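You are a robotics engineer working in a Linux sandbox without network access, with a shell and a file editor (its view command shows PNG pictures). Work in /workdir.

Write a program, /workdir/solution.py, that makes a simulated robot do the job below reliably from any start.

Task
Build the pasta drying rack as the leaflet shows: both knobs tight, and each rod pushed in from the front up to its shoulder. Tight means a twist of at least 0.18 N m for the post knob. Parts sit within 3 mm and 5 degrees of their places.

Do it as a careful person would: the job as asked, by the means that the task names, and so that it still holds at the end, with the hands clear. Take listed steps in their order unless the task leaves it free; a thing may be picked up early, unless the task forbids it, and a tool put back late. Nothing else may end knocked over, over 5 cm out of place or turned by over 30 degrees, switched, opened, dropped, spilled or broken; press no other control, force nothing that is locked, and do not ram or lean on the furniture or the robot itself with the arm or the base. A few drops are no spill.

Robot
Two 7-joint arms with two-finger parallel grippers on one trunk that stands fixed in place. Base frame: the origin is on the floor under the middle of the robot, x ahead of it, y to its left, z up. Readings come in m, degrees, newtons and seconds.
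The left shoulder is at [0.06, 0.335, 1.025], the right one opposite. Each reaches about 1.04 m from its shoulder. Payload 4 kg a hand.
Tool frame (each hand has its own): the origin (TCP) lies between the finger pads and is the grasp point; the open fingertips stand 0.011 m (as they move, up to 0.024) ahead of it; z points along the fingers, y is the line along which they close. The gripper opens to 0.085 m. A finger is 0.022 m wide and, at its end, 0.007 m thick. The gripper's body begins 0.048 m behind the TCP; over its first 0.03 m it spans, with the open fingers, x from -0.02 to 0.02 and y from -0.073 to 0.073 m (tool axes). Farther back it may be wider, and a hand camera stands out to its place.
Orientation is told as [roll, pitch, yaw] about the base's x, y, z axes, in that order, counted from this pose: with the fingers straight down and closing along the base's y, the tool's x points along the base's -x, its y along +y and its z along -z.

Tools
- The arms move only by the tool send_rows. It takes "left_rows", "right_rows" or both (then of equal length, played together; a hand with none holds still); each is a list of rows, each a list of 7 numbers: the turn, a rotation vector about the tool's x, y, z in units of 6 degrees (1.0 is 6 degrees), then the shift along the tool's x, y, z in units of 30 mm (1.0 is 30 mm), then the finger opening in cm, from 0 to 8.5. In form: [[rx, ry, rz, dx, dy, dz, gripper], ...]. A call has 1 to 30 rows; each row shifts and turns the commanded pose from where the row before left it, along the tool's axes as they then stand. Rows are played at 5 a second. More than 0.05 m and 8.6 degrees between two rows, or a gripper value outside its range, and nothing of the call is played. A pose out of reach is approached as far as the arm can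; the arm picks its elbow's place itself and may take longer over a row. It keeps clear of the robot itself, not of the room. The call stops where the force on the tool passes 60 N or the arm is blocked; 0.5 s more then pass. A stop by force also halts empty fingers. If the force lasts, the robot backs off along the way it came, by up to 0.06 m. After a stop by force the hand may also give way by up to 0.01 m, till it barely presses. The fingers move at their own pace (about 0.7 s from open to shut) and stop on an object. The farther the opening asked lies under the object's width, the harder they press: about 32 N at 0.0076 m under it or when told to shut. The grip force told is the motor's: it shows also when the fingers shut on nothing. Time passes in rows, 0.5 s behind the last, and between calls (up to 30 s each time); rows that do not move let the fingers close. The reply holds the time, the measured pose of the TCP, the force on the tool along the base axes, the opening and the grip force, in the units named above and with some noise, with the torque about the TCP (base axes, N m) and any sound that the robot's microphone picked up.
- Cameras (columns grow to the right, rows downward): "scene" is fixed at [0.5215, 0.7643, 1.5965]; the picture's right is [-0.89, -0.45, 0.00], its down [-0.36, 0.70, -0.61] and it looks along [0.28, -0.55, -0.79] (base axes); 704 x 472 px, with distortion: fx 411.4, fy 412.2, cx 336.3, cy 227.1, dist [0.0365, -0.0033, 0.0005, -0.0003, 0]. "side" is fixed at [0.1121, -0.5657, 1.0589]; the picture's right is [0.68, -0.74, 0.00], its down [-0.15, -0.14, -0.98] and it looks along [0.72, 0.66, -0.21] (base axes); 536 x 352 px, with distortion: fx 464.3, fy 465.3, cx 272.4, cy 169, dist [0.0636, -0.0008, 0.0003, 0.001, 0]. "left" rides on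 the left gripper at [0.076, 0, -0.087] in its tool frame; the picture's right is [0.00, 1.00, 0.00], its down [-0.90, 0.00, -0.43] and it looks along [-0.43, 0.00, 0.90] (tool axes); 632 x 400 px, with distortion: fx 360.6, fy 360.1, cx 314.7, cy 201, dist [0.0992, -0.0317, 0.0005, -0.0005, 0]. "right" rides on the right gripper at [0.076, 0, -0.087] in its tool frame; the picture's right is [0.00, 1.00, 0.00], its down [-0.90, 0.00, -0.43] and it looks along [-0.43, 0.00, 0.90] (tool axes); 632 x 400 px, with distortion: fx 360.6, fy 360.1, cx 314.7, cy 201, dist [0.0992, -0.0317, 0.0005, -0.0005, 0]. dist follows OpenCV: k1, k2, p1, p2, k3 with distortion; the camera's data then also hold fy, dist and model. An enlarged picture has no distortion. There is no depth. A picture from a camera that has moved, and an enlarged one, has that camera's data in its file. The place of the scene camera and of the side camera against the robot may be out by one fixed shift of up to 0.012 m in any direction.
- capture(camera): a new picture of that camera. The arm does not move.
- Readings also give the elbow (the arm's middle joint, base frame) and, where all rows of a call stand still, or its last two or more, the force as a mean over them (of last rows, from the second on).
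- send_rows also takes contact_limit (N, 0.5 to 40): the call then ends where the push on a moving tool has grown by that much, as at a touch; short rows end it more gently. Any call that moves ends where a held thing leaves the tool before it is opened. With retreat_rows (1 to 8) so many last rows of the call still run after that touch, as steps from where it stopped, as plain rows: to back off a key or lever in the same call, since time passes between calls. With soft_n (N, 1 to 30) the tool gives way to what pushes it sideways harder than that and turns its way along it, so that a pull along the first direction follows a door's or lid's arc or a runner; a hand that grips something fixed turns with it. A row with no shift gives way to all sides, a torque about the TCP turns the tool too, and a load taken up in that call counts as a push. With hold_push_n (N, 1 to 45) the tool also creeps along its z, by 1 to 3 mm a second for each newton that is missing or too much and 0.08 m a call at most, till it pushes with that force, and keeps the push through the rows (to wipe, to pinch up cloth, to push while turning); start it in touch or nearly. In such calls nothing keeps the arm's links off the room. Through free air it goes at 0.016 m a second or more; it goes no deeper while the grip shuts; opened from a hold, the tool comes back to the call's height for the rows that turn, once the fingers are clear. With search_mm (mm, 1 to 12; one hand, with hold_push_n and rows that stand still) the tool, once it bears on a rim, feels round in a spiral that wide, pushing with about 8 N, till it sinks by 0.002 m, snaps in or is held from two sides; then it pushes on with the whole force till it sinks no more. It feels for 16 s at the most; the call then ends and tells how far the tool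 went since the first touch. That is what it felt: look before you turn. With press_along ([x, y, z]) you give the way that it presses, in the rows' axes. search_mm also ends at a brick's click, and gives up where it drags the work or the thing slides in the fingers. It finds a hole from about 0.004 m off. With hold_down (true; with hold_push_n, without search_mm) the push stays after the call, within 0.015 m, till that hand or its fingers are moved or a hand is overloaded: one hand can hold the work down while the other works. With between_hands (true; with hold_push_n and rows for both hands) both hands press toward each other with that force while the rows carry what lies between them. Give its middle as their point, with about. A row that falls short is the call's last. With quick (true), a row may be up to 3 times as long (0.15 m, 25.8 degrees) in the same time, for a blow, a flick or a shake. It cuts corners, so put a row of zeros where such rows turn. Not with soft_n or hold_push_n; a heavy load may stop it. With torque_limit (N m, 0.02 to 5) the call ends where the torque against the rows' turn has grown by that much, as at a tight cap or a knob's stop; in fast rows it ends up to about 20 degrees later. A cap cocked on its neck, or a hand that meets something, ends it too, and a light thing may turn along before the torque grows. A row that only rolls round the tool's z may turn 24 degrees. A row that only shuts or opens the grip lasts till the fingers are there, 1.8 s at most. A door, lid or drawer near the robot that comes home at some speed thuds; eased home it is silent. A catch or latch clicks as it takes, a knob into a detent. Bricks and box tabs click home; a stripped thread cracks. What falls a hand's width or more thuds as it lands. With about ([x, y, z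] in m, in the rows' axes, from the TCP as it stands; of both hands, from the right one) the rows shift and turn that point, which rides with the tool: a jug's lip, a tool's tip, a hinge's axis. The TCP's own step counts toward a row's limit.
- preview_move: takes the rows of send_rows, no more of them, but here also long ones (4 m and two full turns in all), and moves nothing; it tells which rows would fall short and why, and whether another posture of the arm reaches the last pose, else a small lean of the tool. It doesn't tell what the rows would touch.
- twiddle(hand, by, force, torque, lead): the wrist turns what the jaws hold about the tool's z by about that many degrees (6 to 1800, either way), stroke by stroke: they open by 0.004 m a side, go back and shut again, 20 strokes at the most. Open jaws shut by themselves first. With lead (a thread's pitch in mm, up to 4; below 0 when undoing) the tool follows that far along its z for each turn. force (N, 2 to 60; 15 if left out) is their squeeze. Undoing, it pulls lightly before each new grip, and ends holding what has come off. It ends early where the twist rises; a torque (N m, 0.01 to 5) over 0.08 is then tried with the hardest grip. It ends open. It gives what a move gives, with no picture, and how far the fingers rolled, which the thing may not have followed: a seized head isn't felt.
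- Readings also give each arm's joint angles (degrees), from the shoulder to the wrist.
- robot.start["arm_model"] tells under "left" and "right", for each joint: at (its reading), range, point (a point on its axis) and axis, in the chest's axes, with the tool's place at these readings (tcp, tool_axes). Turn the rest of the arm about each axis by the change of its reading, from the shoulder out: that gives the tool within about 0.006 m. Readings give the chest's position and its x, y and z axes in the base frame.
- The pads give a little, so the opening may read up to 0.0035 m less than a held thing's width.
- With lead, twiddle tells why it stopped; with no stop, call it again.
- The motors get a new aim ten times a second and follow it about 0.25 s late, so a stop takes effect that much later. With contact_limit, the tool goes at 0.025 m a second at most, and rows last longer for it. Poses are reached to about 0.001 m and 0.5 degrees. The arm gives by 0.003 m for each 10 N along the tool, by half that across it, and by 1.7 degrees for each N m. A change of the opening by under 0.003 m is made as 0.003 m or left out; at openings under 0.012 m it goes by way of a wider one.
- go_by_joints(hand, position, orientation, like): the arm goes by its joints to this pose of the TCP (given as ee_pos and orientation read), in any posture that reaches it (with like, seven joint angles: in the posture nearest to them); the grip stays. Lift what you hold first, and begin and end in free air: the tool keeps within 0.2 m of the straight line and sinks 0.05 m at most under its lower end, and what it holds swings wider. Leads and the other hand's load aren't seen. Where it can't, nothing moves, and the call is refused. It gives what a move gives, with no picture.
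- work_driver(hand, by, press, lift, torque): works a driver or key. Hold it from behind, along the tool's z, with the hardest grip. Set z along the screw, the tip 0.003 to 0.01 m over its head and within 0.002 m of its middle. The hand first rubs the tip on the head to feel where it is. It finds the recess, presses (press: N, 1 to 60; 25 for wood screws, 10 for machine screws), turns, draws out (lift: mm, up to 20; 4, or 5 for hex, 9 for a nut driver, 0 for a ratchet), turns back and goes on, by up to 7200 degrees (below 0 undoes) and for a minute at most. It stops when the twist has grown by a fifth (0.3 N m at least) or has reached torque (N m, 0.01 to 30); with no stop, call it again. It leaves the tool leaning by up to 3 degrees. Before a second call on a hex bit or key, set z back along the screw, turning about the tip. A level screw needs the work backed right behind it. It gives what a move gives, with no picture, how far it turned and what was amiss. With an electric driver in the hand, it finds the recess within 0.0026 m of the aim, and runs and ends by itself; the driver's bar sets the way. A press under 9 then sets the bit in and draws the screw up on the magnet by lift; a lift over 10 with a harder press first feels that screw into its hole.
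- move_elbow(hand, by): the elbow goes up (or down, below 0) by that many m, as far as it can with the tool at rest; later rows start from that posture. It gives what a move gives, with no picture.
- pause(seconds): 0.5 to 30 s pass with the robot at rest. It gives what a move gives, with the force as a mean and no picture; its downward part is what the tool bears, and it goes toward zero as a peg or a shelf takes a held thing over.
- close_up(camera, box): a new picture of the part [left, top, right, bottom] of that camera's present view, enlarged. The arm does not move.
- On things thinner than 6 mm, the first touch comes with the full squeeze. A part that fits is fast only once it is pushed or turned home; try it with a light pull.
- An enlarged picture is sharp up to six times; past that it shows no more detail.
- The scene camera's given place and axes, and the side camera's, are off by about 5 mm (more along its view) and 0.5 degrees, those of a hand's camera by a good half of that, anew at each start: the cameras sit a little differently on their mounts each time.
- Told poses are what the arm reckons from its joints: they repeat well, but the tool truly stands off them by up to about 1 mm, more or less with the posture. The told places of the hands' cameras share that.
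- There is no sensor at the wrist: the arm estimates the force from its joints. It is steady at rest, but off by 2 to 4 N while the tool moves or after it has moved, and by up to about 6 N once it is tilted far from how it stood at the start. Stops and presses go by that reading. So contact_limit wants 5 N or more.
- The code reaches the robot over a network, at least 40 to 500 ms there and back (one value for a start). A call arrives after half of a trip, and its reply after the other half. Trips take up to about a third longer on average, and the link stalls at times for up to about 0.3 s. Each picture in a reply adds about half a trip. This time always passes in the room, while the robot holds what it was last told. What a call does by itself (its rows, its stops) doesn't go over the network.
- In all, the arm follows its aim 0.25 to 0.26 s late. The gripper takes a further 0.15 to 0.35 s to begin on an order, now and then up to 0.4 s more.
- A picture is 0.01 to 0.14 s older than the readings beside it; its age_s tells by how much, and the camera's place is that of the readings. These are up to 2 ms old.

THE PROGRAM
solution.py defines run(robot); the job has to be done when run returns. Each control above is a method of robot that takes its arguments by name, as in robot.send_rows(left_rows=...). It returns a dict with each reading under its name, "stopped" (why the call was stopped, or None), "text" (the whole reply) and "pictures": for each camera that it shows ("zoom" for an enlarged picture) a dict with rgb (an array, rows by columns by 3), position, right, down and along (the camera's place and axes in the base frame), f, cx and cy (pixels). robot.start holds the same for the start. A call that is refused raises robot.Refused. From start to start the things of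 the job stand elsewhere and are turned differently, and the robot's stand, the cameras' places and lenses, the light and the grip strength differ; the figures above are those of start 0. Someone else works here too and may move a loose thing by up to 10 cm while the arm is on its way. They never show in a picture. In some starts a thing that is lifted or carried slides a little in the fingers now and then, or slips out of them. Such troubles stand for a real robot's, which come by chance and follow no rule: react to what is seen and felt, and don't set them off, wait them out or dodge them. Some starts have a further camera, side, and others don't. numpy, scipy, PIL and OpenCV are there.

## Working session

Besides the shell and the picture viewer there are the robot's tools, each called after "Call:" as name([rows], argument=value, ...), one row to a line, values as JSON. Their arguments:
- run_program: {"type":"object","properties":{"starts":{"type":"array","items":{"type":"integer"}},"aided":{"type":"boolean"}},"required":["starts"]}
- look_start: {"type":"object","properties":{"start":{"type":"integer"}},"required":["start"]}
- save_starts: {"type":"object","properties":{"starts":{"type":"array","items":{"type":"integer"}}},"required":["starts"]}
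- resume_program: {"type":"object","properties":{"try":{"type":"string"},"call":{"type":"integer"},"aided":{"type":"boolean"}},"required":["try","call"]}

Start 0 reads:
time_s: 0.0
left_ee_pos: [0.5112, 0.1841, 1.0417]
left_orientation: [0.0, -0.1, -0.1]
left_ft_force: [0.0, 0.0, 0.0]
left_torque: [0.0, 0.0, 0.0]
left_finger_gap: 0.0851
left_grasp_force: 0.1
left_joint angles: [-5.0, 27.6, -37.5, 77.0, 16.7, 80.8, 148.2]
left_elbow: [0.2499, 0.3531, 1.399]
right_ee_pos: [0.4964, -0.222, 1.0562]
right_orientation: [0.0, -0.1, -0.1]
right_ft_force: [0.0, 0.0, 0.0]
right_torque: [0.0, 0.0, 0.0]
right_finger_gap: 0.0851
right_grasp_force: 0.2
right_joint angles: [-23.2, 31.7, -63.6, 79.4, 28.2, 85.7, 141.1]
right_elbow: [0.2551, -0.4231, 1.3861]
chest position: [-0.0001, -0.0001, 1.0248]
chest axes: [[1.0, -0.0002, 0.0], [0.0002, 1.0, 0.0], [0.0, 0.0, 1.0]]
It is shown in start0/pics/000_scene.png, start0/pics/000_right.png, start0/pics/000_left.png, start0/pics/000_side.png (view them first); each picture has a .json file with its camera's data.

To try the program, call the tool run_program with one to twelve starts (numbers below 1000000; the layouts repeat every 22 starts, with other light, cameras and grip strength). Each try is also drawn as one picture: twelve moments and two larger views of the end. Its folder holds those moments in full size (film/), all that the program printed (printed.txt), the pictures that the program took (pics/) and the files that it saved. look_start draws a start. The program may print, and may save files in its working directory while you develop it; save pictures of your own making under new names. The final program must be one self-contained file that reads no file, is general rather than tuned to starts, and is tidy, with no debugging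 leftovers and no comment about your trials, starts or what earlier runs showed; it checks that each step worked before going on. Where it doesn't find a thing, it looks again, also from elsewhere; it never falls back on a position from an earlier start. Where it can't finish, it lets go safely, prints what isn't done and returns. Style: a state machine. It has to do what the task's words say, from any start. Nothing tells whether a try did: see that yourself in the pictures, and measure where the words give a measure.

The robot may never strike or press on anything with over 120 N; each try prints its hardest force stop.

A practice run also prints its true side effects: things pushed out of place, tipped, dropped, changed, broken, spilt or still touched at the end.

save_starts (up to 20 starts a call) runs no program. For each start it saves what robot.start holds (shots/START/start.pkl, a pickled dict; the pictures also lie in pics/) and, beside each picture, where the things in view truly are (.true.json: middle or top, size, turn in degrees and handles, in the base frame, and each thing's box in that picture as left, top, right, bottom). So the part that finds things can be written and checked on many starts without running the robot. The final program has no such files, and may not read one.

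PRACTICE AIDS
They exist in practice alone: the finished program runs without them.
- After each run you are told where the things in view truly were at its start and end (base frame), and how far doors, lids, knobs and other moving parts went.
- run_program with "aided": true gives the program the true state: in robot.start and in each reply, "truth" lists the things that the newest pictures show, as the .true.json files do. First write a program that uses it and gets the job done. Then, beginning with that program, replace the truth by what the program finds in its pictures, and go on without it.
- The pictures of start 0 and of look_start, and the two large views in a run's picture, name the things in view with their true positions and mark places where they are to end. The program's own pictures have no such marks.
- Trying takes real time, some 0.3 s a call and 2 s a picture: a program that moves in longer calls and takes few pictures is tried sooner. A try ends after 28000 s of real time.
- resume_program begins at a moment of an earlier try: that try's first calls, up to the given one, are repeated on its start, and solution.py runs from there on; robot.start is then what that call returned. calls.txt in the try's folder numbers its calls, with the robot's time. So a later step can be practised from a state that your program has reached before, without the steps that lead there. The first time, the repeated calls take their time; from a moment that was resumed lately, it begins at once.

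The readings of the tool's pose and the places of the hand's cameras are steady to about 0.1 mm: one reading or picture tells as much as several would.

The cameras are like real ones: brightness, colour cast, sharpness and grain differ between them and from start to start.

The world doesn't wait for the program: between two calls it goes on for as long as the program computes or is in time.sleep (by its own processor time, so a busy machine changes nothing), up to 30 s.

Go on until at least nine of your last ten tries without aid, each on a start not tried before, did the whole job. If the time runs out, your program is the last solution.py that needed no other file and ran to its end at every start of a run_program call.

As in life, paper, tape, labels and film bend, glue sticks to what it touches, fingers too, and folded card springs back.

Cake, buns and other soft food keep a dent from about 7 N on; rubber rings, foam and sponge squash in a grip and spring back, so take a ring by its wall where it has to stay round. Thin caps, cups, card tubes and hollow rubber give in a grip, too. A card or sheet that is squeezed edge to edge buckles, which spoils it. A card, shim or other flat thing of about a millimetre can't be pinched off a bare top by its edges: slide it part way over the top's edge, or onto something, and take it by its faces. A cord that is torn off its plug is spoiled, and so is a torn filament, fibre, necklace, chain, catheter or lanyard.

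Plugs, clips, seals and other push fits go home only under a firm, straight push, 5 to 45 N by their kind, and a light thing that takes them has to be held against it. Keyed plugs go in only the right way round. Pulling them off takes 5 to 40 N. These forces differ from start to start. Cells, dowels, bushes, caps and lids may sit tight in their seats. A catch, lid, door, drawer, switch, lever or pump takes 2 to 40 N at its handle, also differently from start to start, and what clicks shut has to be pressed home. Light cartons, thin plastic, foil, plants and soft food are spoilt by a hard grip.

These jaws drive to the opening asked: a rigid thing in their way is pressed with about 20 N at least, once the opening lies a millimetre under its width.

```bash
cd /workdir; ls -laR . | head -50; for f in start0/pics/*.json; do echo $f; cat $f; echo; done; nproc; free -g
```

```text
.:
total 16
drwxr-xr-x  4 agent agent 4096 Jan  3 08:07 .
drwxr-xr-x 22 root  root  4096 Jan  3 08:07 ..
drwxr-xr-x  2 agent agent 4096 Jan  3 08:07 pics
drwxr-xr-x  3 agent agent 4096 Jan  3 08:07 start0

./pics:
total 8
drwxr-xr-x 2 agent agent 4096 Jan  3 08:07 .
drwxr-xr-x 4 agent agent 4096 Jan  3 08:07 ..

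./start0:
total 12
drwxr-xr-x 3 agent agent 4096 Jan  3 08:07 .
drwxr-xr-x 4 agent agent 4096 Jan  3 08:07 ..
drwxr-xr-x 2 agent agent 4096 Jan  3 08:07 pics

./start0/pics:
total 1520
drwxr-xr-x 2 agent agent   4096 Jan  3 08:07 .
drwxr-xr-x 3 agent agent   4096 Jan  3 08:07 ..
-rw-r--r-- 1 agent agent    274 Jan  1  1970 000_left.json
-rw-r--r-- 1 agent agent 380376 Jan  1  1970 000_left.png
-rw-r--r-- 1 agent agent    275 Jan  1  1970 000_right.json
-rw-r--r-- 1 agent agent 385076 Jan  1  1970 000_right.png
-rw-r--r-- 1 agent agent    276 Jan  1  1970 000_scene.json
-rw-r--r-- 1 agent agent 495311 Jan  1  1970 000_scene.png
-rw-r--r-- 1 agent agent    276 Jan  1  1970 000_side.json
-rw-r--r-- 1 agent agent 264713 Jan  1  1970 000_side.png
start0/pics/000_left.json
{"position": [0.4344, 0.1844, 1.1289], "right": [-0.0009, 1.0, 0.0001], "down": [0.9028, 0.0008, 0.4301], "along": [0.4301, 0.0006, -0.9028], "f": 360.6, "cx": 314.7, "cy": 201.0, "fy": 360.1, "dist": [0.0992, -0.0317, 0.0005, -0.0005, 0], "model": "radial", "age_s": 0.036}
start0/pics/000_right.json
{"position": [0.4204, -0.2203, 1.1427], "right": [-0.0001, 1.0, 0.0006], "down": [0.9027, -0.0001, 0.4302], "along": [0.4302, 0.0005, -0.9027], "f": 360.6, "cx": 314.7, "cy": 201.0, "fy": 360.1, "dist": [0.0992, -0.0317, 0.0005, -0.0005, 0], "model": "radial", "age_s": 0.04}
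start0/pics/000_scene.json
{"position": [0.5215, 0.7643, 1.5965], "right": [-0.891, -0.454, 0.0], "down": [-0.3589, 0.7045, -0.6122], "along": [0.2779, -0.5455, -0.7907], "f": 411.4, "cx": 336.3, "cy": 227.1, "fy": 412.2, "dist": [0.0365, -0.0033, 0.0005, -0.0003, 0], "model": "radial", "age_s": 0.022}
start0/pics/000_side.json
{"position": [0.1121, -0.5657, 1.0589], "right": [0.6774, -0.7356, 0.0], "down": [-0.1548, -0.1425, -0.9776], "along": [0.7192, 0.6622, -0.2104], "f": 464.3, "cx": 272.4, "cy": 169.0, "fy": 465.3, "dist": [0.0636, -0.0008, 0.0003, 0.001, 0], "model": "radial", "age_s": 0.051}
2
               total        used        free      shared  buff/cache   available
Mem:               3           0           3           0           0           3
Swap:              0           0           0
```

View /workdir/start0/pics/000_scene.png

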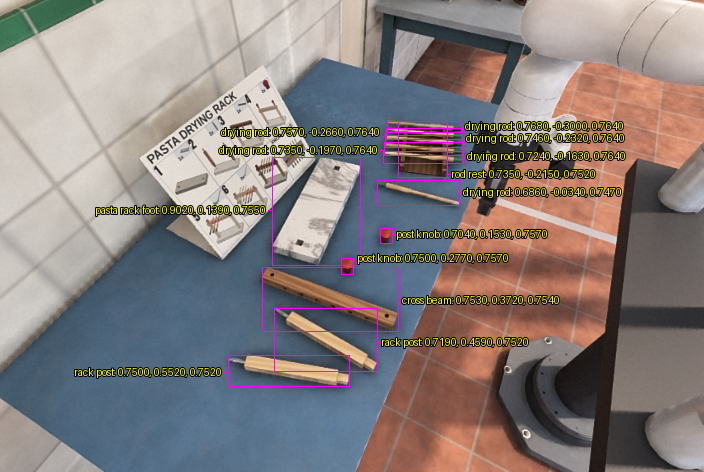

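View /workdir/start0/pics/000_right.png

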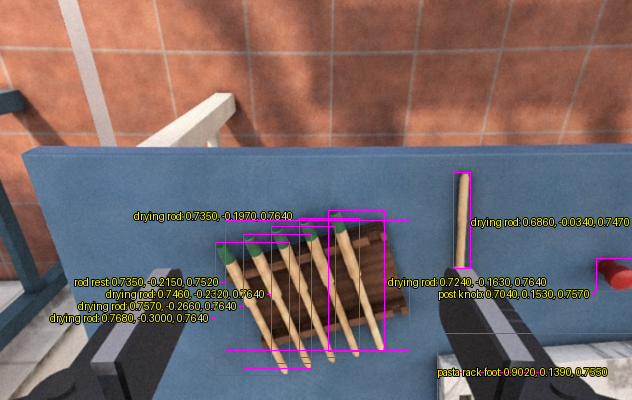

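View /workdir/start0/pics/000_left.png

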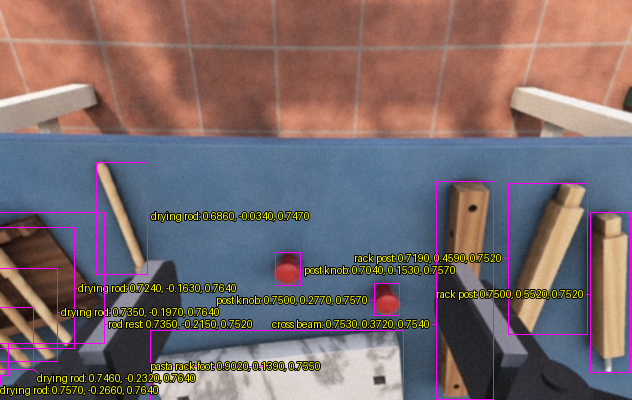

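View /workdir/start0/pics/000_side.png

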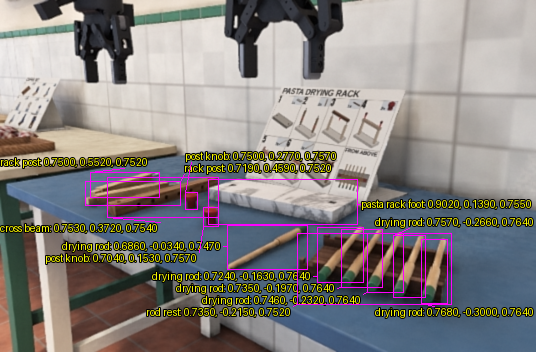

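Call:
save_starts(starts=[0,1,2,3,4,5,6,7,8,9,10,11])

```text
shots/0: start.pkl, pics/000_scene.true.json, pics/000_right.true.json, pics/000_left.true.json, pics/000_side.true.json
shots/1: start.pkl, pics/000_scene.true.json, pics/000_right.true.json, pics/000_left.true.json, pics/000_side.true.json
shots/2: start.pkl, pics/000_scene.true.json, pics/000_right.true.json, pics/000_left.true.json, pics/000_side.true.json
shots/3: start.pkl, pics/000_scene.true.json, pics/000_right.true.json, pics/000_left.true.json, pics/000_side.true.json
shots/4: start.pkl, pics/000_scene.true.json, pics/000_right.true.json, pics/000_left.true.json, pics/000_side.true.json
shots/5: start.pkl, pics/000_scene.true.json, pics/000_right.true.json, pics/000_left.true.json, pics/000_side.true.json
shots/6: start.pkl, pics/000_scene.true.json, pics/000_right.true.json, pics/000_left.true.json, pics/000_side.true.json
shots/7: start.pkl, pics/000_scene.true.json, pics/000_right.true.json, pics/000_left.true.json, pics/000_side.true.json
shots/8: start.pkl, pics/000_scene.true.json, pics/000_right.true.json, pics/000_left.true.json, pics/000_side.true.json
shots/9: start.pkl, pics/000_scene.true.json, pics/000_right.true.json, pics/000_left.true.json, pics/000_side.true.json
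shots/10: start.pkl, pics/000_scene.true.json, pics/000_right.true.json, pics/000_left.true.json, pics/000_side.true.json
shots/11: start.pkl, pics/000_scene.true.json, pics/000_right.true.json, pics/000_left.true.json, pics/000_side.true.json
```

```bash
cd /workdir; ls -R shots | head -40; cat shots/0/pics/*scene.true.json; python3 --version; python3 -c "import cv2, scipy, numpy; print(cv2.__version__, scipy.__version__, numpy.__version__)"; pip list 2>/dev/null
```

```text
shots:
0
1
10
11
2
3
4
5
6
7
8
9

shots/0:
pics
start.pkl

shots/0/pics:
000_left.json
000_left.png
000_left.true.json
000_right.json
000_right.png
000_right.true.json
000_scene.json
000_scene.png
000_scene.true.json
000_side.json
000_side.png
000_side.true.json

shots/1:
pics
start.pkl

shots/1/pics:
000_left.json
000_left.png
000_left.true.json
{"time_s": 0.0, "things": [{"name": "pasta rack foot", "centre": [0.902, 0.139, 0.755], "size": [0.34, 0.12, 0.03], "yaw": -82.0, "tilt": 0, "foot_top_z": [0.74, 0.77], "box": [272, 157, 360, 265]}, {"name": "rack post", "centre": [0.719, 0.459, 0.752], "size": [0.024, 0.024, 0.251], "yaw": -94.0, "tilt": 90, "foot_top_z": [0.74, 0.764], "box": [274, 308, 377, 371]}, {"name": "rack post", "centre": [0.75, 0.552, 0.752], "size": [0.024, 0.024, 0.251], "yaw": -72.0, "tilt": 90, "foot_top_z": [0.74, 0.764], "box": [228, 355, 349, 386]}, {"name": "cross beam", "centre": [0.753, 0.372, 0.754], "size": [0.32, 0.03, 0.028], "yaw": -175.0, "tilt": 0, "foot_top_z": [0.74, 0.768], "box": [262, 267, 398, 331]}, {"name": "drying rod", "centre": [0.686, -0.034, 0.747], "size": [0.014, 0.23, 0.014], "yaw": 97.0, "tilt": 0, "foot_top_z": [0.74, 0.754], "box": [377, 180, 459, 205]}, {"name": "drying rod", "centre": [0.724, -0.163, 0.764], "size": [0.014, 0.23, 0.014], "yaw":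 -72.0, "tilt": 8, "foot_top_z": [0.756, 0.772], "box": [383, 151, 463, 163]}, {"name": "drying rod", "centre": [0.735, -0.197, 0.764], "size": [0.014, 0.23, 0.014], "yaw": -72.0, "tilt": 8, "foot_top_z": [0.756, 0.772], "box": [384, 142, 462, 155]}, {"name": "drying rod", "centre": [0.746, -0.232, 0.764], "size": [0.014, 0.23, 0.014], "yaw": -72.0, "tilt": 8, "foot_top_z": [0.756, 0.772], "box": [385, 135, 462, 147]}, {"name": "drying rod", "centre": [0.757, -0.266, 0.764], "size": [0.014, 0.23, 0.014], "yaw": -72.0, "tilt": 8, "foot_top_z": [0.756, 0.772], "box": [386, 128, 462, 139]}, {"name": "drying rod", "centre": [0.768, -0.3, 0.764], "size": [0.014, 0.23, 0.014], "yaw": -72.0, "tilt": 8, "foot_top_z": [0.756, 0.772], "box": [387, 121, 461, 132]}, {"name": "post knob", "centre": [0.704, 0.153, 0.757], "size": [0.03, 0.029, 0.035], "yaw": -125.0, "tilt": 0, "foot_top_z": [0.74, 0.775], "box": [380, 228, 392, 243]}, {"name": "post knob", "centre": [0.75, 0.277, 0.757], "size": [0.03, 0.029, 0.035], "yaw": -91.0, "tilt": 0, "foot_top_z": [0.74, 0.775], "box": [341, 258, 353, 274]}, {"name": "rod rest", "centre": [0.735, -0.215, 0.752], "size": [0.21, 0.14, 0.025], "yaw": -72.0, "tilt": 0, "foot_top_z": [0.74, 0.765], "box": [398, 121, 447, 177]}]}Python 3.13.15
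4.12.0 1.16.1 2.3.5
```

Call:
save_starts(starts=[12,13,14,15,16,17,18,19,20,21])

```text
shots/12: start.pkl, pics/000_scene.true.json, pics/000_right.true.json, pics/000_left.true.json, pics/000_side.true.json
shots/13: start.pkl, pics/000_scene.true.json, pics/000_right.true.json, pics/000_left.true.json, pics/000_side.true.json
shots/14: start.pkl, pics/000_scene.true.json, pics/000_right.true.json, pics/000_left.true.json, pics/000_side.true.json
shots/15: start.pkl, pics/000_scene.true.json, pics/000_right.true.json, pics/000_left.true.json, pics/000_side.true.json
shots/16: start.pkl, pics/000_scene.true.json, pics/000_right.true.json, pics/000_left.true.json, pics/000_side.true.json
shots/17: start.pkl, pics/000_scene.true.json, pics/000_right.true.json, pics/000_left.true.json, pics/000_side.true.json
shots/18: start.pkl, pics/000_scene.true.json, pics/000_right.true.json, pics/000_left.true.json, pics/000_side.true.json
shots/19: start.pkl, pics/000_scene.true.json, pics/000_right.true.json, pics/000_left.true.json, pics/000_side.true.json
shots/20: start.pkl, pics/000_scene.true.json, pics/000_right.true.json, pics/000_left.true.json, pics/000_side.true.json
shots/21: start.pkl, pics/000_scene.true.json, pics/000_right.true.json, pics/000_left.true.json, pics/000_side.true.json
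```

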